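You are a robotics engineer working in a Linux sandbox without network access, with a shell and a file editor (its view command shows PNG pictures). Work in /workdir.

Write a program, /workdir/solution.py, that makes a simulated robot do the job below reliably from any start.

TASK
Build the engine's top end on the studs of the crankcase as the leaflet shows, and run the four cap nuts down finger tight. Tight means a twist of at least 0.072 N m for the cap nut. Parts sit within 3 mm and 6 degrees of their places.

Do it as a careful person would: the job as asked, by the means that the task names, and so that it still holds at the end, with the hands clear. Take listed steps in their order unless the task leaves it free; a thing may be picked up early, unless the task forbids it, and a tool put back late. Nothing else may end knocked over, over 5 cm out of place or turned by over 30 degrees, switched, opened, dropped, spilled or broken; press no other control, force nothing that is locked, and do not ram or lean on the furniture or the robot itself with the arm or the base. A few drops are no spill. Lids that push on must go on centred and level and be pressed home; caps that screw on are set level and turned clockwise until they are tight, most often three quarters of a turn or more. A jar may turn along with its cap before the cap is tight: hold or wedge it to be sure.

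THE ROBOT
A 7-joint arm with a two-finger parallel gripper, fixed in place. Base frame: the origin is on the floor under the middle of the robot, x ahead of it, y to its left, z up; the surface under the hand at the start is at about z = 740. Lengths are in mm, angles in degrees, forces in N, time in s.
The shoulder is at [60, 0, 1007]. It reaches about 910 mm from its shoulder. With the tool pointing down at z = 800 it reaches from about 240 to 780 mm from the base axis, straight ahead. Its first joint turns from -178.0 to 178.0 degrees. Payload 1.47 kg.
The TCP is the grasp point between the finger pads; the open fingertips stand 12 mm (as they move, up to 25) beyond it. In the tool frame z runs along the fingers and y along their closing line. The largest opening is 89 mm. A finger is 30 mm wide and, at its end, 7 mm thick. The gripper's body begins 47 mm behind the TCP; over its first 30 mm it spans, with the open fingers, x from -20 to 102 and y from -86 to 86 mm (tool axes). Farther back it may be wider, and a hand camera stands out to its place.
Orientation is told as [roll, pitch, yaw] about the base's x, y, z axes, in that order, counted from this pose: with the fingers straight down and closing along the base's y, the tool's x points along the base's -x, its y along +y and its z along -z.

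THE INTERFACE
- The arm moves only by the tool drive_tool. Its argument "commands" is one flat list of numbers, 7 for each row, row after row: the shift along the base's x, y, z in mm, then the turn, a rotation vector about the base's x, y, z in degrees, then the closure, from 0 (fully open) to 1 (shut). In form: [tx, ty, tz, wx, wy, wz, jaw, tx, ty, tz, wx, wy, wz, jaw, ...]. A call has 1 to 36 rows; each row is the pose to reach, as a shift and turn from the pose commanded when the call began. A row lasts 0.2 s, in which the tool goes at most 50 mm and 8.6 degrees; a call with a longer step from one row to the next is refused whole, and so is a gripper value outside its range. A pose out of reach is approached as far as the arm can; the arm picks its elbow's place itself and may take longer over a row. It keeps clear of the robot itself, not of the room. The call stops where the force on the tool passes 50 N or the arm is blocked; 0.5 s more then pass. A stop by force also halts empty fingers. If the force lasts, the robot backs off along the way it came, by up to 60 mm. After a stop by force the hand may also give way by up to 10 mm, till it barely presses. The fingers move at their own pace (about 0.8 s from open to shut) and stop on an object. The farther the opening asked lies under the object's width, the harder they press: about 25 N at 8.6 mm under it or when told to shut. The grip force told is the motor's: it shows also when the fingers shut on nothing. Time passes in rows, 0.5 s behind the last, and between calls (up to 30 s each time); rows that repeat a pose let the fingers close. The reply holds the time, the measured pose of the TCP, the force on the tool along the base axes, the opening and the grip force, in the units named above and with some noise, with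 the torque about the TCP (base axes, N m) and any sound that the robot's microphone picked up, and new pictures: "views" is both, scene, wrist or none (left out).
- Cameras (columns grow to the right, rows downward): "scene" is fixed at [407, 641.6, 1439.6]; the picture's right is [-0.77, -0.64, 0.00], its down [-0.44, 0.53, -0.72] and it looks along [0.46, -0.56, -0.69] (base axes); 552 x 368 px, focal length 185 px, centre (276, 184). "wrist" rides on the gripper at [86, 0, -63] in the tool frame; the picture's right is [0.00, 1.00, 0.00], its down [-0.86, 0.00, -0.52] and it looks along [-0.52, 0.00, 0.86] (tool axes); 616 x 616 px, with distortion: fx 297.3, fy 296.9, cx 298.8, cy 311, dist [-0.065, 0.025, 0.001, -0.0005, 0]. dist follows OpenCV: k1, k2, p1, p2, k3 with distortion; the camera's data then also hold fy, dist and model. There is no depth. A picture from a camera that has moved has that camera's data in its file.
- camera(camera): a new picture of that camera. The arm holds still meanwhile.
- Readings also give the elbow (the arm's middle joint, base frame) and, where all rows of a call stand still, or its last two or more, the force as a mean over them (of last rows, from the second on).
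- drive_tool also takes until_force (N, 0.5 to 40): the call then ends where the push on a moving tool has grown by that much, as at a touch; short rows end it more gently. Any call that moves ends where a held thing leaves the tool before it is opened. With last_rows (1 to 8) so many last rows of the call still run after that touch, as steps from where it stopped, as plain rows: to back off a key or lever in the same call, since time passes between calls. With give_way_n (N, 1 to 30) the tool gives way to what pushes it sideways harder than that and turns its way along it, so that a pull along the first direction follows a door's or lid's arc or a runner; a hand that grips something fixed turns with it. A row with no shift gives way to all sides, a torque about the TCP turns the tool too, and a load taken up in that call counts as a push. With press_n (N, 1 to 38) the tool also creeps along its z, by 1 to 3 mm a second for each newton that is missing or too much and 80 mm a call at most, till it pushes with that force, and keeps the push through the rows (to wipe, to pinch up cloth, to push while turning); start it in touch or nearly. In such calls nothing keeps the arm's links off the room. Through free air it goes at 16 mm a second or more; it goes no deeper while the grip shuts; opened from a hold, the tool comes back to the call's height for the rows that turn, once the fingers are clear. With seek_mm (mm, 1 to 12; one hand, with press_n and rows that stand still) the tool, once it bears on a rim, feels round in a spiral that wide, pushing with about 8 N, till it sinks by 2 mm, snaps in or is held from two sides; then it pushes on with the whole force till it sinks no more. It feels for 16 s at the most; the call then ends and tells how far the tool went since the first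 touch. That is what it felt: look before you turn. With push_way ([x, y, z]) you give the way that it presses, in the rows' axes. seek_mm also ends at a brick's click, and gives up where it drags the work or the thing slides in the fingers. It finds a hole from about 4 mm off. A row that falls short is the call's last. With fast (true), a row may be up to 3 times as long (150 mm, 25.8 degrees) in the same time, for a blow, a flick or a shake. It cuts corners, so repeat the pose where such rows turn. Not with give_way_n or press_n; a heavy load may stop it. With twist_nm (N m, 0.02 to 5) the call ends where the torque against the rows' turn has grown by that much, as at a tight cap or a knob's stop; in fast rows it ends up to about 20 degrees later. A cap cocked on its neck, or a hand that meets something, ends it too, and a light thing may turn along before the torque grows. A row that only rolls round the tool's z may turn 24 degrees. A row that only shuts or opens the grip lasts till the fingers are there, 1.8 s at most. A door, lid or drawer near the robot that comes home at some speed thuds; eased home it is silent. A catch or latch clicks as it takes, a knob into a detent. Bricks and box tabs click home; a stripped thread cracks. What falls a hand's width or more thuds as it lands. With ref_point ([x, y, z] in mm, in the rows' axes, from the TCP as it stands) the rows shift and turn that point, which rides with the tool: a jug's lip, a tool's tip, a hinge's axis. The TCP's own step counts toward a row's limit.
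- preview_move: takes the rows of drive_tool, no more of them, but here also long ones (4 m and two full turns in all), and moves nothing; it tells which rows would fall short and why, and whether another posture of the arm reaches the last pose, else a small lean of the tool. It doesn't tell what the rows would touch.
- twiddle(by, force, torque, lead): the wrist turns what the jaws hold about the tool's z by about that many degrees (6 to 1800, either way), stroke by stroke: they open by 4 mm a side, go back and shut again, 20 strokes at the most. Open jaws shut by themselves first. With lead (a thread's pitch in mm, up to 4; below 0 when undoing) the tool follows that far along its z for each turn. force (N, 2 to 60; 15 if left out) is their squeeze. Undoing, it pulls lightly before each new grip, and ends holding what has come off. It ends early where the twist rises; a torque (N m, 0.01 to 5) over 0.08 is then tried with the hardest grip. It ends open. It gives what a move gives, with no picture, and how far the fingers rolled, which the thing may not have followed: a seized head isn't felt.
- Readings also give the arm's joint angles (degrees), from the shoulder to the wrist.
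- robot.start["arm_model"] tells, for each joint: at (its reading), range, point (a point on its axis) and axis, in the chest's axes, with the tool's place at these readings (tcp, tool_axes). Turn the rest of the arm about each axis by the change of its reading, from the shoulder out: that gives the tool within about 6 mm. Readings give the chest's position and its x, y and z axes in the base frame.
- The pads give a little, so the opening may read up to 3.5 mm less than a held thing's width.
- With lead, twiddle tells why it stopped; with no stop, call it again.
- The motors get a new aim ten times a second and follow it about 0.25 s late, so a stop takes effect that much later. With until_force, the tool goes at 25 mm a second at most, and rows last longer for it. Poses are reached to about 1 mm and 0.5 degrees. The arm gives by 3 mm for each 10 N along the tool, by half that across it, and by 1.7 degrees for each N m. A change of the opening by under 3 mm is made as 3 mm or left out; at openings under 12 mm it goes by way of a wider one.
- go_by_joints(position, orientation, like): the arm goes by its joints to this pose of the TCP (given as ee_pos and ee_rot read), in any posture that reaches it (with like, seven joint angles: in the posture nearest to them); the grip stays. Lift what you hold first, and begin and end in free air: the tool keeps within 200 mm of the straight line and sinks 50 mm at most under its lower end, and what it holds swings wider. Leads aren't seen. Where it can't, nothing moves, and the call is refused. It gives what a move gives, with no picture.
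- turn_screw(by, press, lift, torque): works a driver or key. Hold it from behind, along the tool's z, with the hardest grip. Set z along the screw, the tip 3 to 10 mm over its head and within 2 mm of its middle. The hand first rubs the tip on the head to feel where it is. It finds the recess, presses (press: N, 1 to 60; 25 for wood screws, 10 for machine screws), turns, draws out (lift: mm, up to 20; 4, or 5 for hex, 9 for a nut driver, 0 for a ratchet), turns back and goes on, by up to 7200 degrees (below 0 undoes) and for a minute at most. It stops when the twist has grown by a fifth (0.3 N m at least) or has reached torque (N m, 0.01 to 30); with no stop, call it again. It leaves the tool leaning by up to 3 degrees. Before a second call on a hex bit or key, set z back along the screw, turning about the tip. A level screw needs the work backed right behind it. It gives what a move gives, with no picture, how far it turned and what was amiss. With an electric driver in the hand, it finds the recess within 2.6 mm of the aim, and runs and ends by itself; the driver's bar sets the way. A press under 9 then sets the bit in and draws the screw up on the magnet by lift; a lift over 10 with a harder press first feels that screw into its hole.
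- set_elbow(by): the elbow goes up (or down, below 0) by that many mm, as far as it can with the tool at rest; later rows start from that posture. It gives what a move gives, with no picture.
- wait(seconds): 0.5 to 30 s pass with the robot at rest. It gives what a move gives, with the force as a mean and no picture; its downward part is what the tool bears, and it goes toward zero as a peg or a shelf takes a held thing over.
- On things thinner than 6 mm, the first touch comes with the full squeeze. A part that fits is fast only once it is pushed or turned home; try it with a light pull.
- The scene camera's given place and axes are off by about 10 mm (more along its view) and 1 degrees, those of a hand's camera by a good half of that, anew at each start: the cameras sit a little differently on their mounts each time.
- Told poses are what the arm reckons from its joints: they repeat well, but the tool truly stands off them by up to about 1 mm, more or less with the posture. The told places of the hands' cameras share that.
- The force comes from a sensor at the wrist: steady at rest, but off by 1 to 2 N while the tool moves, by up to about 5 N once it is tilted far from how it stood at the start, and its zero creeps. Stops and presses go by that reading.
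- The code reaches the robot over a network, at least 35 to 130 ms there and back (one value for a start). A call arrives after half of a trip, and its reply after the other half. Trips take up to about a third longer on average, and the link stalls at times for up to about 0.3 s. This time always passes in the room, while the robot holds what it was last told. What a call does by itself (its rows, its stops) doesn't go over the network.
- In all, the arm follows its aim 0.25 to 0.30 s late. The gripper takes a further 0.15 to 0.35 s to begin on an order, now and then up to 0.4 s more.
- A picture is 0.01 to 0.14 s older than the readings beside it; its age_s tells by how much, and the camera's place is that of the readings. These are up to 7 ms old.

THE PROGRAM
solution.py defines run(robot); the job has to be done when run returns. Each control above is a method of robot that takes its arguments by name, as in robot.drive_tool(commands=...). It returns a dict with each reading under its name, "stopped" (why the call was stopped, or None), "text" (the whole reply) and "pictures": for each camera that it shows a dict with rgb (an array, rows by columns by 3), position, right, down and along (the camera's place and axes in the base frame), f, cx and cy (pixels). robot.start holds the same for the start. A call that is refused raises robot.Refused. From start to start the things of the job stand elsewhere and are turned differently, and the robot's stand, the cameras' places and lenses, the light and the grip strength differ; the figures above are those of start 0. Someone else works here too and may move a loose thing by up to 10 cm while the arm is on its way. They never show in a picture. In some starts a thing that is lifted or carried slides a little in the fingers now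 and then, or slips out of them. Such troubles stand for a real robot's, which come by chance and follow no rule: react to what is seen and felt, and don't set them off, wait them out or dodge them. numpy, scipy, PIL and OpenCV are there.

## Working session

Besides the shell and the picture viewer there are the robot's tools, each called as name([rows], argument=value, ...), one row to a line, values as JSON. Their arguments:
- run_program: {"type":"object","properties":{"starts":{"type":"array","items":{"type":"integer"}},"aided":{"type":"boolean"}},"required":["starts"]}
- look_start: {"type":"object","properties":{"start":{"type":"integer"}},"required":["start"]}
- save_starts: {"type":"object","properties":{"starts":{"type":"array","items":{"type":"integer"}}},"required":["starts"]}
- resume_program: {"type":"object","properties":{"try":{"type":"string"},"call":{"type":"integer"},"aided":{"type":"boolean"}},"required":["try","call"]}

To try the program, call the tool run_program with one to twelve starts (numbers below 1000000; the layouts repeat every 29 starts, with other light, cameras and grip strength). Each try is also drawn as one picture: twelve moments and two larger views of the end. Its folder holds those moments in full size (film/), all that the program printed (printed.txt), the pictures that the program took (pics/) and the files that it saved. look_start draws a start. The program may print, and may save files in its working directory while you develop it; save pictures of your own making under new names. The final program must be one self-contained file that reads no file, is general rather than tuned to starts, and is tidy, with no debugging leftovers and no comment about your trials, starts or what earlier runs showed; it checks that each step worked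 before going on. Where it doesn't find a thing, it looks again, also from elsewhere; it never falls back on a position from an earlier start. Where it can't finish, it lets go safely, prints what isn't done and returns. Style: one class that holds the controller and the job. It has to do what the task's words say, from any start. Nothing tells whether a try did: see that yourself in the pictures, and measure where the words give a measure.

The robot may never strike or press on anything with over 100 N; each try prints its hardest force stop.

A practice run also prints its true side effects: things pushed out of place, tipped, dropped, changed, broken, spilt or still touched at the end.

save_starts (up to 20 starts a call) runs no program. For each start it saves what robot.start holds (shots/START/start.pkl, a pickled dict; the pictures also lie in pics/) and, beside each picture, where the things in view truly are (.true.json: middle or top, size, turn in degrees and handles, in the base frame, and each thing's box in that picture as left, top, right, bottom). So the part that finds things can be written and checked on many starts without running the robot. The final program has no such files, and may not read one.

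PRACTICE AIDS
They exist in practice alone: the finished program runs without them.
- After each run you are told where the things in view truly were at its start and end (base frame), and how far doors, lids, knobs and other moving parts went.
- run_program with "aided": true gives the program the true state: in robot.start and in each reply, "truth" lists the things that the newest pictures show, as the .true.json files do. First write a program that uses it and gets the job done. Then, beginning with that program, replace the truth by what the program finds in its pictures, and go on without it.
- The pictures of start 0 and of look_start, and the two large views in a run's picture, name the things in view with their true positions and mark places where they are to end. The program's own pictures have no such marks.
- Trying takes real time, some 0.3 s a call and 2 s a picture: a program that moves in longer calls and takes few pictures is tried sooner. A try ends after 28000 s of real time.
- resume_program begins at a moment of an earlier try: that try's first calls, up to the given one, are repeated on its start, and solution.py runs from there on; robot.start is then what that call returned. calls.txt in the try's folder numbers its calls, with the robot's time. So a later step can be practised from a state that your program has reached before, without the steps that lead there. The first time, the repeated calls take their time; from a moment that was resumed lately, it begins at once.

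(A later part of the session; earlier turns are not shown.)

```bash
cd /workdir && cat src/60_grasps.py src/65_dragging.py
```

```text
    # ------------------------------------------------------------------ ways to take a thing

    @staticmethod
    def pinch(point, rotation, on_pad, opening, hold, cost, squeeze=0.0, roll=0.0, skew=0.0):
        """A grasp that puts a spot of the pads, given as (x, distance from the tips), at a point.

        A part that is taken with the hand rolled or skewed comes square to the pads as they shut.
        The hand may stay higher by `spare`, and the pads will still cover the point.
        """
        x, depth = on_pad
        askew = spin(skew * UP) @ rotation @ spin((roll, 0, 0))
        down = -askew[2]
        spare = min((depth - 1) / down[2], (13 - x * np.sign(down[0])) / (abs(down[0]) + 1e-6))
        spot = pose((-x, 0, depth + hold / 2 * abs(down[1]) - tip_reach(hold)))
        return Record(tool=pose(point, askew) @ spot, square=pose(point, rotation) @ spot, spare=max(spare, 0.0),
                      opening=opening, hold=hold, widths=(hold, min(hold + 9, FULL_OPEN)), squeeze=squeeze, cost=cost,
                      exact=not (roll or skew))

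    def grasps(self, thing):
        """All the ways to take a thing, with what speaks against each as its cost."""
        if thing.part.tint:
            return self.gasket_grasps(thing)
        if tilted(thing, TOPPLED):
            return self.underside_grasps(thing) if tilted(thing, 130) else self.face_grasps(thing)
        if thing.part in CASTINGS:
            return itertools.chain(self.casting_grasps(thing), self.boss_grasps(thing) if thing.part is COVER else ())
        if thing.part is CAMSHAFT:
            return self.camshaft_grasps(thing)
        if lying(thing.pose):
            return self.lying_grasps(thing)
        if abs(thing.pose[2, 2]) < 0.9:
            return ()
        return itertools.chain(self.standing_grasps(thing), self.corner_grasps(thing) if self.tucked(thing) else ())

    def tucked(self, thing):
        """Whether a small thing is in one of the corners under the crankcase's round ends."""
        return thing.part in (DOWEL, NUT) and bool(self.drum_gap(carry(thing.pose, bulk(thing.part))) < 28)

    def gasket_grasps(self, thing):
        """Grasps across the whole gasket, or across a strip of its rim; the pads' lower corners hold it."""
        frame, (end, flank) = thing.pose, STRIPS[thing.part]
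        strips = ((0, 38.3, end, 10, 3), (90, 37.1, flank, 10, 14), (270, 37.1, flank, 10, 14), (180, 63.1, 7.4, 6, 18))
        for side, lean, depth in itertools.product((0, 180), (0, 20, 35, 39, -20, -35, -45, -52), (4.5, 2.5)):
            on_pad, cost = (15 * np.sign(lean), 0), abs(lean) / 30 + 6 * (4.5 - depth)
            usual = round(bearing(side)[0] * 27 * np.sign(lean)) or -5
            for x in sorted({usual, -27, -13, 0, 13, 27}):
                yield self.pinch(carry(frame, (x, 0, -depth)), frame[:3, :3] @ attitude(side, lean), on_pad, 84, 74,
                                 cost + 10 * (x != usual), 71)
            for way, rim, strip, play, extra in strips if lean else ():
                yield self.pinch(carry(frame, (rim - strip / 2) * bearing(way) - (depth + 0.5) * UP),
                                 frame[:3, :3] @ attitude(side + way + 90, lean), on_pad, strip + play, strip,
                                 cost + extra, strip - 4)

    def casting_grasps(self, thing):
        """Grasps of the cover's body, or of a side wall of the barrel or the head."""
        part, frame = thing.part, thing.pose
        x, y, opening, hold = {BARREL: (0, 33, 37, 26), HEAD: (-6, 32.3, 38, 27), COVER: (-2, 0, 58, 44)}[part]
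        leans = (0, 10, -10, 20, -20) + (30, -30, 38, -40) * (part is COVER or bool(self.on_engine(thing)))
        for side, wall, lean, roll in itertools.product((0, 180), (1, -1), leans, (0, 8, 15) + (22,) * (part is COVER)):
            depth = 17 - 15 * np.sin(np.radians(abs(lean))) - hold / 2 * np.sin(np.radians(roll))
            key = np.clip(depth / 2, 3, 7)
            if y or roll or wall > 0:
                yield self.pinch(carry(frame, (x, wall * y, -key)), frame[:3, :3] @ attitude(side, lean),
                                 (lean / 6, max(depth - key, 2) + abs(lean) / 10), opening, hold,
                                 side / 360 + abs(lean) / 7 + roll / 2.5, roll=roll * wall * (1 if side else -1))

    def boss_grasps(self, thing):
        """Grasps of one of the cover's bosses, from outside."""
        for (x, y), way, lean, roll in itertools.product(STUDS, (1, -1), (0, 15, 28), (0, 10, -10)):
            corner = carry(thing.pose, (x, 23.5 * np.sign(y), 30 * np.sin(np.radians(lean)) - 21 if lean else -15))
            yield self.pinch(corner, thing.pose[:3, :3] @ attitude(90 * way * np.sign(y), way * lean), (-15 * way, 0),
                             27, 16, 7 + x / 28 + lean / 7 + abs(roll) / 2.5, roll=roll)

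    def face_grasps(self, thing):
        """Grasps of a casting that lies on a side or an end, by its top and bottom faces."""
        part, axis = thing.part, thing.pose[:3, 2]
        for side, lean in itertools.product((0, 180), (0, 15, -15, 30, -30, -45)):
            along = unit(np.cross(axis, UP))
            rotation = np.c_[along, axis, np.cross(along, axis)] @ attitude(side, lean)
            back = -rotation[:, 2] @ thing.pose[:3, :3]
            reach = 22 if part is BARREL else np.max(RIM_BAND @ back) - 13
            yield self.pinch(carry(thing.pose, reach * back - part.height / 2 * UP), rotation, (0, 10),
                             min(part.height + 20, FULL_OPEN), part.height, abs(lean) / 10)

    def underside_grasps(self, thing):
        """Grasps of a casting that lies on its top: by the barrel's spigot, or by the wall of the chain tunnel."""
        for (point, way, opening, hold), side in itertools.product(UNDERSIDES[thing.part], (0, 180)):
            yield self.pinch(carry(thing.pose, point), thing.pose[:3, :3] @ TOOL_DOWN @ attitude(way + side), (0, 5),
                             opening, hold, 0)

    def camshaft_grasps(self, thing):
        """Grasps end to end, by the lobes, or by the inner bearing."""
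        axis = thing.pose[:3, 2]
        level = spin((0, 0, heading(axis))) @ spin((0, angle_between(axis, UP) - 90, 0))
        for side, lean in itertools.product((0, 180), (0, 15, -15, 30, -30, -45)):
            for x, roll in itertools.product((0, 8, -8), (0, 6, -6)):
                yield self.pinch(carry(thing.pose, (0, 0, -1)), level @ attitude(side + 90, lean), (x, 3), FULL_OPEN, 80,
                                 abs(lean) / 10 + abs(x) / 6 + abs(roll) / 3, roll=roll)
            for (along, hold, cost), roll in itertools.product(((9, 21, 4), (-9, 26, 6)), range(-30, 31, 10)):
                for opening in (hold + 10, hold + 6):
                    yield self.pinch(carry(thing.pose, (0, 0, along)), level @ attitude(side, lean, roll), (0, 6), opening,
                                     hold, cost + side / 360 + abs(lean) / 10 + abs(roll) / 7 + (hold + 10 - opening) / 3)

    def standing_grasps(self, thing):
        """Grasps of a dowel or nut that stands on either end."""
        part, upright = thing.part, thing.pose[2, 2] > 0
        foot = carry(thing.pose, (0, 0, 0 if upright else part.height))
        key, reach, hold = (11.5, 8, 10) if part is DOWEL else (7.5, 4, 13) if upright else (14, 5, 15.5)
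        for side, lean, x, roll, play in itertools.product(range(0, 360, 15), (0, 12, -12, 24, -24, 30, -30, 36, -40, -50, -60),
                                                           (0, 6, -6, 11, -11), (0, 12, -12, 24, -24), (13, 7)):
            if x * lean > -150 and (play < 10 or not roll):
                yield self.pinch(foot + key * UP, attitude(side, lean), (x, reach * np.cos(np.radians(lean))),
                                 hold + play + abs(roll) / 6, hold,
                                 abs(lean) / 20 + abs(x) / 15 + abs(roll) / 5 + (13 - play) / 4, roll=roll)

    def corner_grasps(self, thing):
        """Grasps of a standing dowel or nut with no more than a corner of the pads past its axis."""
        part, upright = thing.part, thing.pose[2, 2] > 0
        foot = carry(thing.pose, (0, 0, 0 if upright else part.height))
        key, hold = (11.5, 10) if part is DOWEL else (6.5, 13) if upright else (12, 15.5)
        corner = heading(self.engine[:3, :2] @ np.sign(carry(inverse(self.engine), foot)[:2]))
        for side, end, lean, roll, past, play in itertools.product(corner + np.arange(-44, 45, 4), (1, -1), range(0, 25, 4),
                                                                   range(-10, 11, 5), (3, 5), (6, 4)):
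            grasp = self.pinch(foot + key * UP - past * bearing(side), attitude(side + 90 - 90 * end, end * lean),
                               (-15 * end, 0), hold + play + round(abs(roll) / 10), hold,
                               14 - 1.5 * past - play / 2 + abs(roll) / 4, roll=roll)
            grasp.spare, grasp.exact = 2.5, False
            yield grasp

    def lying_grasps(self, thing):
        """Grasps of a dowel or nut on its side: across its axis, or end to end."""
        part, radius = thing.part, thing.part.profile[0, 1]
        middle, axis = self.middle(part, thing.pose), heading(thing.pose[:3, 2])
        cloud = carry(thing.pose, bulk(part))
        for turn, skew in itertools.product((0, 180, 90, 270), (0, 15, -15, 30, -30, 45, -45)):
            hold = part.height if turn % 180 else 2 * radius
            point = middle if turn % 180 or part is DOWEL else carry(thing.pose, (0, 0, 2))
            closing = bearing(axis + turn + skew + 90)
            spread = (cloud - point) @ closing
            point = point + closing * (spread.min() + spread.max()) / 2
            for lean, x, roll, play in itertools.product((0, 15, -15, 25, -25, 35, -35, -45, -55), (0, 6, -6, 11, -11),
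                                                         (0, 10, -10), (12, 6)):
                if x * lean > -150 and (play < 10 or not roll):
                    yield self.pinch(point, attitude(axis + turn, lean), (x, min(4.0, radius - 1.5)), np.ptp(spread) + play,
                                     hold, abs(lean) / 40 + abs(x) / 15 + abs(roll) / 4 + abs(skew) / 10 + (12 - play) / 4
                                     + turn % 180 / 90, roll=roll, skew=skew)

    def snatches(self, thing):
        """Grasps through the middle of a dowel or nut from any side, however it rests; it may turn as the pads shut."""
        middle = self.middle(thing.part, thing.pose)
        cloud, hold = carry(thing.pose, bulk(thing.part)) - middle, 12 if thing.part is DOWEL else 14
        for side, lean, roll in itertools.product(range(0, 360, 5), (0, 12, -12, 24, -24, 35, -35, -45, -55),
                                                  (0, 12, -12, 24, -24)):
            rotation = attitude(side, lean, roll)
            spread = cloud @ rotation[:, 1]
            point = middle + rotation[:, 1] * (spread.min() + spread.max()) / 2
            for x, play in itertools.product(range(-12, 13, 2), (10, 4)):
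                if x * lean > -150 and (play < 10 or not roll):
                    grasp = self.pinch(point, rotation, (x, 4), round(np.ptp(spread) + play), hold,
                                       abs(lean) / 30 + abs(x) / 10 + abs(roll) / 5 + (np.ptp(spread) - play) / 3)
                    grasp.exact = False
                    yield grasp

    # ------------------------------------------------------------------ choosing a grasp

    def play(self, chart, tool, widths, level):
        """The hand's leeway while its fingers go from one opening to another."""
        return min(self.leeway(chart, tool, width, level) for width in widths)

    def room(self, chart, tool, widths):
        """The highest level of margins that the hand keeps at a pose that is free."""
        return next((level - 1 for level in (1, 2, 3) if self.play(chart, tool, widths, level) < 0), 3)

    def reachable(self, chart, tool, width, load=None):
        """Whether the arm can come straight down to a pose, and get there from above the studs."""
        joints = self.posture(tool)
        if joints is None or self.barred(tool) or self.leeway(chart, tool, width, 0, joints) < 0:
            return False
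        way = self.ascent(tool, joints, CRUISE)
        return len(way) > 1 and not way[1].drawn and way[-1].tool[2, 3] >= self.bench + CRUISE and all(
            self.leeway(chart, step.tool, width, 1, step.joints, load) >= 0 for step in way if step.drawn)

    def fit_in(self, chart, thing, grasp, tucked):
        """Raises a grasp clear of what is under it, and adds to its cost; False if there is no room for it.

        The hand comes to a thing from above, or along its fingers if the thing is tilted or under an overhang.
        """
        widths = grasp.opening, grasp.hold
        lift = max(0.0, 0.5 - self.play(chart, grasp.tool, widths, 0))
        if lift > grasp.spare + 0.5:
            return False
        grasp.tool = shifted(grasp.tool, lift * UP)
        slanting = tucked or tilted(thing, ASKEW)
        grasp.start = grasp.tool @ pose(-SLANT_IN * UP) if slanting else shifted(grasp.tool, 25 * UP)
        grasp.grip = inverse(shifted(grasp.square, lift * UP)) @ thing.pose
        if thing.part is DOWEL and grasp.grip[2, 2] > 0:
            grasp.grip = grasp.grip @ pose(DOWEL.height * UP, TOOL_DOWN)
        room = self.room(chart, grasp.tool, widths)
        for fineness in (1, 3) if tucked else ():
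            clearance = min(self.case_gap(grasp.tool, width, fineness) for width in widths)
            if clearance < 0.4:
                return False
            grasp.cost += 2 * max(2 - clearance, 0)
        grasp.cost += 3 * lift / (grasp.spare + 1) + CRAMPED[room]
        grasp.cost += 4 * sum(np.all(np.less(gap(grasp.tool, tool), (12, 25))) for tool in self.failed)
        return True

    def choose(self, thing, seat, without=()):
        """The best grasp, or None. Its plan leads onto the seat or, if that is better, to a free place on the bench."""
        best = self.best_of(self.grasps(thing), thing, seat, without)
        if best is None and thing.part in (DOWEL, NUT):
            return self.best_of(self.snatches(thing), thing, seat, without)
        return best

    def best_of(self, grasps, thing, seat, without):
        part, chart, sites = thing.part, self.chart([thing, *without]), self.sites(thing)
        tucked = self.tucked(thing)
        under = self.close_chart([thing, self.drums, *without]) if tucked else chart
        queue = sorted((grasp.cost, rank, grasp, False) for rank, grasp in enumerate(grasps))
        plans, best, tried, floor = {}, None, 0, DETOUR * (1 + thing.relaid) * (seat is None)
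        while queue and not (best and (queue[0][0] + floor >= best.cost or tried > 25)):
            _, rank, grasp, fitted = heapq.heappop(queue)
            if not fitted:
                if self.fit_in(under, thing, grasp, tucked):
                    heapq.heappush(queue, (grasp.cost, rank, grasp, True))
< truncated lines 227-280 >
...hing):
        """A few free, level places to set a thing down; for a gasket, the free places on the rack."""
        part, relief = thing.part, self.relief([thing])
        if part.tint:
            places = [rack.pose @ flat(0, y, part.height, yaw) @ pose((12.4, 0, 0))
                      for rack in self.things if rack.part is RACK for y in (-112, 0, 112) for yaw in (0, 180)]
            return [place for place in places if gap(place, thing.pose)[0] > 50
                    and self.lookup(relief, carry(place, bulk(part))).max() < place[2, 3] - part.height + 0.3]
        grid = self.lattice(self.area, *AREA, 4)
        heights = cv2.dilate(relief, disc(2))[::4, ::4] - self.bench
        radius = (np.hypot(*np.ptp(bulk(part), axis=0)[:2]) / 2 if part in CASTINGS else part.height) / 4
        level = heights - cv2.erode(heights, disc(0.6 * radius + 4)) < 1
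        free = cv2.dilate(heights, disc(radius + (0 if part in CASTINGS else 5))) < heights + 1
        edge = cv2.distanceTransform(self.bench_top[::4, ::4], cv2.DIST_L2, 5) * 4
        inside = (edge > 4 * radius + 24) & np.all(np.abs(self.cells(grid) - AREA) < SEARCHED - 4 * radius - 20, -1)
        reach = np.linalg.norm((grid - self.shoulder)[..., :2], axis=-1)
        room = cv2.distanceTransform(np.uint8(heights < 30), cv2.DIST_L2, 5) * 4
        merit = 8 + (np.minimum(room, 130) + np.minimum(edge, 110) - np.maximum(np.abs(reach - 480) - 80, 0)) / 40
        merit += np.minimum(cv2.distanceTransform(np.uint8(level & free), cv2.DIST_L2, 5), 5) / 5
        merit -= np.linalg.norm(grid - thing.pose[:3, 3], axis=-1) / 400
        merit *= level & free & inside & (heights < 14) & (np.abs(reach - 490) < 190)
        return [pose(grid[top] + heights[top] * UP) for top in peaks(merit, 15, 1)[:4]]

    @staticmethod
    def by_its_faces(part, grip):
        """Whether a part is a casting that is held on its side or upside down."""
        return part in CASTINGS and angle_between(grip[:3, 2], -UP) >= TOPPLED

    def poises(self, part, grip):
        """Costs and turns of the hand for setting a part down; a toppled casting is left to tip over toward upright."""
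        axis = TOOL_DOWN @ grip[:3, 2]
        if self.by_its_faces(part, grip):
            turns = [spin((roll, 0, 0)) for roll in (-80, -66, -58, 58, 66, 80)]
            return [(abs(max(angle_between(turn @ axis, UP), 25) - 25) / 5, turn) for turn in turns
                    if angle_between(turn @ axis, UP) < angle_between(axis, UP) - 50]
        hinge = unit(np.cross(axis, UP) + (0, 1e-6, 0))
        return [(cost, spin(hinge * (angle_between(axis, UP) - tilt))) for tilt, cost in RESTS.get(part, {0: 0}).items()]

    def parking(self, chart, part, sites, grip, widths):
        """The best way to set a held part down: the tool's pose, and the part's pose once it has come to rest."""
        shape, options = np.vstack(HULLS.get(part, [bulk(part)])), []
        for rank, site in enumerate(sites):
            if part.tint:
                options.append((np.linalg.norm(site[:3, 3] - self.shoulder) / 200 - 2, site @ inverse(grip)))
                continue
            for (cost, turn), side in itertools.product(self.poises(part, grip), range(0, 360, 45)):
                tool = pose(rotation=spin(side * UP) @ turn @ TOOL_DOWN)
                cloud = carry(tool @ grip, shape)
                foot = np.r_[(cloud.min(0) + cloud.max(0))[:2] / 2, cloud[:, 2].min()]
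                options.append((cost + rank / 3, shifted(tool, site[:3, 3] - foot)))
        ranked = []
        for cost, tool in options:
            drop = max(0.3, -self.play(chart, tool, widths, 1))
            if drop < (20 if part in (DOWEL, NUT) else 5):
                cost += drop / 8 + 3 * sum(gap(tool, old)[0] < 30 for old in self.failed)
                ranked.append((cost, shifted(tool, drop * UP), drop))
        for cost, tool, drop in sorted(ranked, key=first):
            if self.by_its_faces(part, grip) and not self.at_ease(tool @ pose(-WITHDRAWAL * UP)):
                continue
            if self.reachable(chart, tool, widths[1], carry(grip, bulk(part))) \
                    and (part.tint or not self.strain(self.solve(tool))):
                return Record(seats=False, tool=tool, rest=shifted(tool @ grip, -drop * UP), cost=cost)
        return None

    # ------------------------------------------------------------------ drawing a thing out of a tight place

    def touches(self, chart, thing):
        """Costs and poses of the shut hand with its fingertips on a thing's top; the cheapest first."""
        cloud = carry(thing.pose, bulk(thing.part))
        tops = [np.r_[(cloud.mean(0) if thing.part in CASTINGS else self.middle(thing.part, thing.pose))[:2], cloud[:, 2].max()]]
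        if thing.part in CASTINGS and not tilted(thing, TOPPLED):
            tops = carry(thing.pose, TOUCH_SPOTS[thing.part])
        options = []
        for side, lean, roll in itertools.product(range(0, 360, 15), (0, 10, -10, 20, -20, -30, -45), range(-24, 25, 8)):
            rotation = attitude(side, lean, roll)
            for top, spot in itertools.product(tops, itertools.product((-13, 0, 13), (-5, 0, 5))):
                lowest = rotation[2, :2] @ spot + np.abs(rotation[2, :2]) @ (13, 5) < 0.1
                if lowest or thing.part in (DOWEL, NUT) and np.hypot(lean, roll) < 25:
                    tool = pose(top, rotation) @ pose(-np.r_[spot, tip_reach(0)])
                    if self.leeway(chart, tool, 0, 0) > 1:
                        tight = CRAMPED[self.room(chart, tool, [0])] + sum(gap(tool, old)[0] < 8 for old in self.failed)
                        options.append((np.hypot(lean, roll) / 8 + np.linalg.norm(spot) / 15 + tight, tool))
        return sorted(options, key=first)

    def slides(self, thing):
        """The shifts that are open to a thing; first those that end in the open and within easy reach."""
        relief, middle = self.relief([thing]), self.middle(thing.part, thing.pose)
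        cloud = carry(thing.pose, bulk(thing.part))
        foot, core = cloud[:, 2].min(), middle + 0.6 * (cloud - middle)
        room = cv2.distanceTransform(np.uint8(relief < foot + 18), cv2.DIST_L2, 5)
        step = max(foot + 3.5, self.lookup(relief, core).max())
        options = []
        for way in range(0, 360, 10):
            for length in range(3, 41 if thing.part.profile is not None else 91, 3):
                shift = length * bearing(way)
                under = self.lookup(relief, core + shift)
                if under.max() > step or not self.lookup(self.bench_top, core + 1.3 * shift).all():
                    break
                far = max(np.linalg.norm((middle + shift - self.shoulder)[:2]) - 650, 0)
                cost = far / 3 + length / 10 + 4 * (under.min() < foot - 4) - min(self.lookup(room, core + shift).min(), 40)
                options.append((cost, shift))
        return [shift for _, shift in sorted(options, key=first)]

    def dragging(self, thing):
        """The hand's pose and the shift for a drag; if possible one after which the thing can be taken."""
        def awkwardness(touch):
            cost, tool = touch
            ahead = carry(tool, tip_reach(0) * UP) - self.middle(thing.part, thing.pose)
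            return cost + 8 * abs(tool[:3, 2] @ unit(shift)) + (thing.part not in CASTINGS) * ahead @ unit(shift) / 5

        chart, plans = self.chart([thing]), []
        usable = (touch for touch in self.touches(chart, thing) if self.reachable(chart, touch[1], 0))
        touches = list(itertools.islice(usable, 60))
        for shift in self.slides(thing):
            if any(np.linalg.norm(shift - other) < 0.35 * np.linalg.norm(shift) for _, other in plans):
                continue
            for _, tool in sorted(touches, key=awkwardness):
                if all(self.leeway(chart, shifted(tool, part * shift), 0, 0) > 0 for part in (0.33, 0.67, 1)) \
                        and self.reachable(chart, shifted(tool, shift), 0):
                    plans.append((tool, shift))
                    if self.choose(Record(part=thing.part, pose=shifted(thing.pose, shift), relaid=0), None, [thing]):
                        return plans[-1]
                    break
            if len(plans) > 5:
                break
        if not plans:
            self.doubtful.append(self.middle(thing.part, thing.pose))
            raise Mishap(f"the {thing.part.name} can't be got at")
        return plans[0]

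    def drag(self, thing):
        """Draws a thing along with the shut fingertips pressed lightly on its top."""
        if thing.part.tint or self.on_engine(thing):
            raise Mishap(f"the {thing.part.name} can't be got at")
        tool, shift = self.dragging(thing)
        self.failed.append(tool)
        self.set_width(0)
        self.lower_by_steps(self.approach(shifted(tool, 6 * UP)))
        if self.sink(tool[2, 3] - 6, 1.5, 2) or self.tool[2, 3] > tool[2, 3] + 4:
            raise Mishap(f"the fingertips do not find the top of the {thing.part.name}")
        count, start = int(np.linalg.norm(shift) / 3) + 1, self.tool
        self.rub(np.outer(np.r_[0, 0, 0:count + 1] / count, np.r_[shift, 0, 0, 0]), DRAG_PRESS.get(thing.part, 5))
        thing.pose = shifted(thing.pose, (self.tool[:3, 3] - start[:3, 3]) * (1, 1, 0))
        self.rise()
        self.locate(thing)

    def rub(self, rows, press, way=-UP, **options):
        """Runs through rows with the fingers pressed against something."""
        self.drive(rows, press_n=press, push_way=way.tolist(), **options)
        self.aim = self.tool

    def rolling(self, thing):
        """How to roll a thing that stands in a corner outward along the crankcase's end, or None.

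        The shut fingers start with their narrow side 3 mm off it, slanted to pass under the round end.
        """
        part, foot = thing.part, self.middle(thing.part, thing.pose) - thing.part.height / 2 * UP
        x, y, _ = carry(inverse(self.engine), foot)
        away, outward, radius = np.sign(x) * self.engine[:3, 0], np.sign(y) * self.engine[:3, 1], part.profile[0, 1]
        slack, length = max(x - CASE_BODY[1], CASE_BODY[0] - x) - radius, min(12, 2 * (CASE_BODY[2] + 1 - abs(y)))
        if lying(thing.pose) or slack > 16 or length < 3:
            return None
        chart, under = self.chart([thing]), self.close_chart([thing, self.drums])
        pinch, stroke = -(3 + slack) * away, length * outward
        for height, ahead, roll, end in itertools.product((3.5, 5.5, 7.5, 9), (0, 2), (36, 30, 24, 20, 16), (1, -1)):
            rotation = spin(roll * np.cross(UP, outward)) @ attitude(heading(end * away))
            corner = (-15 * end, 7 * np.sign(rotation[:, 1] @ outward), tip_reach(0))
            tool = pose(foot + (radius + 3) * away + ahead * outward + height * UP - rotation @ corner, rotation)
            stages = [shifted(tool, shift) for shift in (0, pinch, pinch + stroke)]
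            if all(self.case_gap(stage, 0) > 0.7 and self.reachable(under, stage, 0) for stage in stages) \
                    and self.reachable(chart, tool @ pose(-SLANT_IN * UP), 0):
                return tool, pinch, stroke
        return None

    def roll_out(self, thing, tool, pinch, stroke):
        self.set_width(0)
        self.lower_by_steps(self.approach(tool @ pose(-SLANT_IN * UP)))
        if self.close_in(tool) > 2.5:
            raise Mishap(f"something is in the fingers' way to the {thing.part.name}")
        self.glide(shifted(tool, pinch + 2 * unit(pinch)), 1.5, until_force=3)
        self.rub(np.outer(np.r_[0, 0:9] / 8, np.r_[stroke, 0, 0, 0]), 4, unit(pinch))
        self.glide(shifted(self.aim, -3 * unit(pinch)), 2)
        thing.pose = shifted(thing.pose, pinch - 3 * unit(pinch) + stroke / 2)
        self.rise()

    def pressing(self, thing, seat):
        """The best pose of the hand with a corner of each fingertip on the long sides of a flat part on its seat."""
        chart, options = self.chart([thing]), []
        for side, lean, x in itertools.product((0, 180), range(-55, 56, 5), range(-16, 17, 4)):
            tool = self.pinch(carry(seat, (x, 0, 0.5)), seat[:3, :3] @ attitude(side, lean), (15 * np.sign(lean), 0),
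                              PRESSING_WIDTH, PRESSING_WIDTH, 0).tool
            if all(self.leeway(chart, shifted(tool, along * seat[:3, 0]), PRESSING_WIDTH, 0) > 0 for along in (-3, 0, 3)):
                options.append((abs(x) / 8 + abs(lean) / 15 + 2 * sum(gap(tool, old)[0] < 5 for old in self.failed), tool))
        for _, tool in sorted(options, key=first):
            if self.reachable(chart, tool, PRESSING_WIDTH):
                return tool
        raise Mishap(f"the {thing.part.name} can't be got at")

    def rub_in(self, thing, seat):
        """Works a flat part that has stuck down onto its seat, with the fingertips on it going round in small circles."""
        tool, press = self.pressing(thing, seat), 4 if thing.part.tint else 14
        self.failed.append(tool)
        self.set_width(PRESSING_WIDTH)
        above = shifted(tool, (carry(thing.pose, bulk(thing.part))[:, 2].max() - seat[2, 3] + 5) * UP)
        self.lower_by_steps(self.approach(above))
        for radius in (1.2, 1.8, 2.2):
            self.sink(tool[2, 3] - 1.5, 1.5, 3)
            if self.tool[2, 3] < tool[2, 3] + 0.7:
                break
            self.rub(circling(radius + (press - 4) * ARM_GIVE), press, ref_point=((seat[:3, 3] - tool[:3, 3]) * (1, 1, 0)).tolist())
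        self.rise()

    def shake_down(self, thing, seat):
        """Works a casting that has stuck down the studs, held by its top and going round in small circles."""
        chart = self.chart([thing])
        grasps = [grasp for grasp in self.casting_grasps(thing) if grasp.exact and self.fit_in(chart, thing, grasp, False)]
        for grasp in sorted(grasps, key=lambda grasp: grasp.cost):
            if all(self.reachable(chart, shifted(grasp.tool, -drop * UP), grasp.opening) for drop in (0, 6)):
                break
        else:
            self.rub_in(thing, seat)
            return
        self.grip(thing, grasp)
        start = self.aim
        for radius in (1.5, 2.5):
            if self.sink(max(start[2, 3] - 5, start[2, 3] + seat[2, 3] - thing.pose[2, 3]), 1, 6):
                break
            self.drive(circling(radius) - (0, 0, 2, 0, 0, 0), ref_point=((seat[:3, 3] - start[:3, 3]) * (1, 1, 0)).tolist())
            self.aim = shifted(self.aim, -2 * UP)
        self.let_go(seat)

    def coax(self, thing, seat):
        """Brings down a flat part that has stuck on the studs; False if it is better lifted off and put on anew."""
        off = thing.pose[:3, 3] - seat[:3, 3]
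        thing.relaid += 1
        if np.hypot(*off[:2]) > 5 or off[2] > self.entry_height(thing.part, seat) - 5 or thing.relaid % 3 == 0:
            if self.choose(thing, seat):
                return False
        (self.rub_in if thing.part.tint else self.shake_down)(thing, seat)
        return True
```

```bash
cd /workdir && sed -n 222,284p src/60_grasps.py; cat src/70_handling.py
```

```text
        while queue and not (best and (queue[0][0] + floor >= best.cost or tried > 25)):
            _, rank, grasp, fitted = heapq.heappop(queue)
            if not fitted:
                if self.fit_in(under, thing, grasp, tucked):
                    heapq.heappush(queue, (grasp.cost, rank, grasp, True))
                continue
            if (joints := self.posture(grasp.tool)) is None:
                continue
            direct = grasp.exact or part not in (DOWEL, NUT)
            key = (direct, *np.round(grasp.grip[:3, 2:] * (30, 0.7)).flat) if part in (DOWEL, NUT) else rank
            if key not in plans:
                plans[key] = self.plan(chart, thing, seat if direct else None, sites, grasp.grip, grasp.widths)
                tried += best is not None
            if plan := plans[key]:
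                grasp.cost, grasp.seats = grasp.cost + self.strain(joints) + plan.cost, plan.seats
                stages = [(under, grasp.tool)] + [(chart, grasp.start)] * tucked
                if (not best or grasp.cost < best.cost) and all(
                        self.reachable(*stage, grasp.opening, carry(grasp.grip, bulk(part))) for stage in stages):
                    best = grasp
        return best

    def plan(self, chart, thing, seat, sites, grip, widths):
        """What is best done with a thing in this grip, or None; each setting down makes the next one dearer."""
        seating = None if seat is None else self.seating(chart, thing.part, seat, grip, widths)
        detour = DETOUR * (1 + thing.relaid)
        if seating and seating.cost < detour:
            return seating
        parking = self.parking(chart, thing.part, sites, grip, widths)
        if parking:
            parking.cost += detour
        return min(filter(None, (seating, parking)), key=lambda plan: plan.cost, default=None)

    def seating(self, chart, part, seat, grip, widths):
        """The best way to bring a held part down onto its seat: the part's pose there, and how far it must fall."""
        entry, least, best = self.entry_height(part, seat), DOWEL_FALL * (part is DOWEL), None
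        if part is NUT and (angle_between(grip[:3, 2], -UP) > 4 or np.hypot(*grip[:2, 3]) > 2.5):
            return None
        if self.by_its_faces(part, grip):
            return None
        for turn in range(0, 360, 15) if part in (DOWEL, NUT) else (0,):
            target = seat @ flat(0, 0, 0, turn)
            above = shifted(target, entry * UP) @ inverse(grip)
            falls = [max(least, entry - self.play(chart, above, widths, level)) for level in (0, 1)]
            cost = (falls[0] - least) / (4 if part.tint else 12) + min(falls[1] - falls[0], 20) / 30
            if falls[0] > entry - 6 or best and cost >= best.cost:
                continue
            low = shifted(target, falls[0] * UP) @ inverse(grip)
            joints = self.posture(shifted(above, HOVER * UP))
            if joints is not None and (lower := self.posture(low, joints)) is not None:
                cost += abs(joints[6]) / 200 + self.strain(joints) / 2
                if (not best or cost < best.cost) and self.leeway(chart, low, widths[1], 0, lower) > -0.1:
                    best = Record(seats=True, target=target, fall=falls[0], entry=entry, cost=cost)
        return best

    def entry_height(self, part, seat):
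        """How far over its seat a part is when it meets the studs' tips."""
        return self.engine[2, 3] + STUD_TIP - carry(seat, bulk(part))[:, 2].min()

    def sites(self, thing):
        """A few free, level places to set a thing down; for a gasket, the free places on the rack."""
        part, relief = thing.part, self.relief([thing])
        if part.tint:
            places = [rack.pose @ flat(0, y, part.height, yaw) @ pose((12.4, 0, 0))

    # ------------------------------------------------------------------ handling

    def grip(self, thing, grasp):
        name = thing.part.name
        self.set_width(grasp.opening)
        path = self.approach(grasp.start)
        self.failed.append(grasp.tool)
        self.lower_by_steps(path)
        if not self.on_engine(thing):
            self.confirm(thing)
        if self.close_in(grasp.tool) > 2.5:
            raise Mishap(f"something is in the fingers' way to the {name}")
        self.set_width(grasp.squeeze)
        least = max(grasp.hold - 5, 0.7 * grasp.hold, grasp.squeeze + 1.2)
        if not least < self.width < grasp.hold + 7:
            self.set_width(grasp.opening)
            if thing not in self.built:
                self.things.remove(thing)
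                self.strayed = thing.part
            raise Mishap(f"the fingers did not get the {name}")
        self.things.remove(thing)
        self.held = Record(thing=thing, grip=grasp.grip, least=least, widths=grasp.widths)

    def take(self, thing, grasp):
        self.grip(thing, grasp)
        if not (self.glide(grasp.start, 5, until_force=20) and self.rise()):
            self.let_go(self.tool @ grasp.grip)
            raise Mishap(f"the {thing.part.name} does not come free")
        self.failed.pop()

    def let_go(self, frame):
        """Opens the fingers and leaves the thing, which is taken to be at that pose."""
        held, self.held = self.held, None
        self.set_width(held.widths[1])
        held.thing.pose = frame
        self.things.append(held.thing)
        if self.by_its_faces(held.thing.part, held.grip):
            self.fallen.add(held.thing.part)
            self.glide(self.aim @ pose(-WITHDRAWAL * UP), 5, until_force=20)
        self.rise()

    def inspect(self):
        """Measures how the held thing sits in the fingers; of a slim one, too little shows."""
        held, part = self.held, self.held.thing.part
        if part.profile is not None and self.width < 40:
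            return
        view, fits = self.snap(), []
        as_taken = self.fit_part([view], part, self.tool @ held.grip, (0.4, 0.3, 0.4, 0.4, 0.7, 0.4), (2, 2), self.tool)[1]
        for start in [np.zeros(3)] + [6 * bearing(angle)[[0, 2, 1]] for angle in range(0, 360, 60)]:
            frame, share = self.fit_part([view], part, self.tool @ shifted(held.grip, start), (3, 1, 3, 3, 5, 4),
                                         (10, 6, 4, 2, 2), self.tool)
            fits.append((share - 0.06 * start.any(), inverse(self.tool) @ frame))
        share, grip = max(fits, key=first)
        if share > 0.45 and (part in CASTINGS or as_taken < 0.33 and gap(grip, held.grip)[0] > 2.5):
            held.grip = grip

    def put_down(self):
        """Sets the held thing down at a free place or, if there is none, where it was taken from."""
        held, thing = self.held, self.held.thing
        plan = self.parking(self.chart(), thing.part, self.sites(thing), held.grip, held.widths)
        if plan is None and self.on_engine(thing):
            raise Mishap(f"there is no place to set the {thing.part.name} down")
        tool, rest = (plan.tool, plan.rest) if plan else (thing.pose @ inverse(held.grip), thing.pose)
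        self.failed.append(tool)
        self.lower_by_steps(self.approach(tool)[:-1])
        if self.close_in(tool) > 12:
            raise Mishap(f"the place for the {thing.part.name} is not free")
        self.failed.pop()
        thing.relaid += 1
        self.let_go(rest)

    def put_on(self, seat):
        """Brings the held part down the studs; False if it sits in the fingers so that this can't be done."""
        held = self.held
        part, chart, taken = held.thing.part, self.chart(), held.grip
        if plan := self.seating(chart, part, seat, taken, held.widths):
            self.travel(shifted(plan.target @ inverse(taken), (plan.entry + HOVER) * UP))
            self.inspect()
            as_taken = np.all(np.less(gap(taken, held.grip), 3))
            plan = self.seating(chart, part, seat, held.grip, held.widths) or as_taken and plan
        if not plan:
            return False
        goal = plan.target @ inverse(held.grip)
        self.travel(shifted(goal, (plan.entry + HOVER) * UP))
        self.settle(shifted(goal, (plan.entry + 8) * UP), 10)
        if part is NUT:
            self.start_nut(shifted(goal, plan.entry * UP))
            self.run_down(goal[2, 3])
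        else:
            self.lower(goal[2, 3] + max(plan.fall + 10, plan.entry - 20), goal[2, 3] + plan.fall)
        self.let_go(seat)
        return True

    def sink(self, height, pace, force=5):
        """Takes the tool straight down to a height; False if it meets something first."""
        way = height - self.aim[2, 3]
        return way > -0.2 or self.glide(shifted(self.aim, way * UP), pace, until_force=force)

    def lower(self, entered, height):
        """Takes the held part onto the studs and down them; a rigid one that bears on their tips feels its way in."""
        for _ in range(3):
            if self.sink(entered, 2) or self.held.thing.part.tint:
                break
            self.feel()
        if self.tool[2, 3] > entered + 2:
            raise Mishap(f"the {self.held.thing.part.name} does not go onto the studs")
        if any(self.sink(height + 10, 5) for _ in range(3)):
            self.sink(height, 1.5)

    def feel(self):
        self.pause(3, press_n=9, seek_mm=3, push_way=[0, 0, -1])
        self.aim = self.tool
        self.check_hold()

    def start_nut(self, entry):
        """Sets the held nut on its stud's tip."""
        self.glide(shifted(entry, -3.5 * UP), 1, until_force=4)
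        if self.tool[2, 3] > entry[2, 3] - 1.2:
            self.feel()
        off = self.tool[:3, 3] - entry[:3, 3]
        if off[2] > -1.2 or np.hypot(*off[:2]) > 2.5:
            raise Mishap("the cap nut does not find its stud")

    def turn_nut(self, by):
        """Turns the nut between the fingers; returns why that stopped, if it did."""
        axis, wrist = self.aim, self.joints[6]
        stopped = self.call("twiddle", by=by, force=15, torque=NUT_TWIST * (1 if by > 0 else 2),
                            lead=np.sign(by).item())["stopped"]
        self.aim, self.jaw = self.tool, 1 - self.width / FULL_OPEN if self.width > 17 else 1.0
        if not stopped:
            self.glide(self.aim @ flat(0, 0, 0, (wrist - self.joints[6]) / 2), 15)
            self.settle(shifted(axis, (self.tool[2, 3] - axis[2, 3]) * UP), 15)
        return stopped

    def run_down(self, height):
        """Turns the nut until it is tight, with the tool at about that height.

        A nut that binds high up is undone, and one that doesn't take is lifted off.
        """
        start = self.tool[2, 3]
        for _ in range(7):
            stopped = self.turn_nut(720)
            if self.tool[2, 3] < height - 4 or stopped and self.tool[2, 3] > height + 3.5:
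                break
            if stopped and self.tight(stopped):
                return
        self.turn_nut(-min(1800, 360 * (start - self.tool[2, 3] + 1)))
        self.set_width(0)
        self.check_hold()
        raise Mishap("the cap nut does not run down")

    def tighten(self, nut, seat):
        """Turns a nut that is on its stud until it is tight."""
        chart = self.chart([nut])
        grasps = [grasp for grasp in self.standing_grasps(nut) if grasp.cost == 0
                  and self.fit_in(chart, nut, grasp, False) and self.reachable(chart, grasp.tool, grasp.opening)]
        if not grasps:
            raise Mishap("a cap nut can't be got at")
        grasp = min(grasps, key=lambda grasp: grasp.cost + abs(self.solve(grasp.tool)[6]) / 200)
        self.grip(nut, grasp)
        self.failed.pop()
        self.run_down(grasp.tool[2, 3] + seat[2, 3] - nut.pose[2, 3])
        self.let_go(seat)

    @staticmethod
    def tight(stopped):
        twist = re.search(r"([\d.]+) N m", stopped)
        return "torque asked for" in stopped or bool(twist) and float(twist[1]) > 0.8 * NUT_TWIST
```

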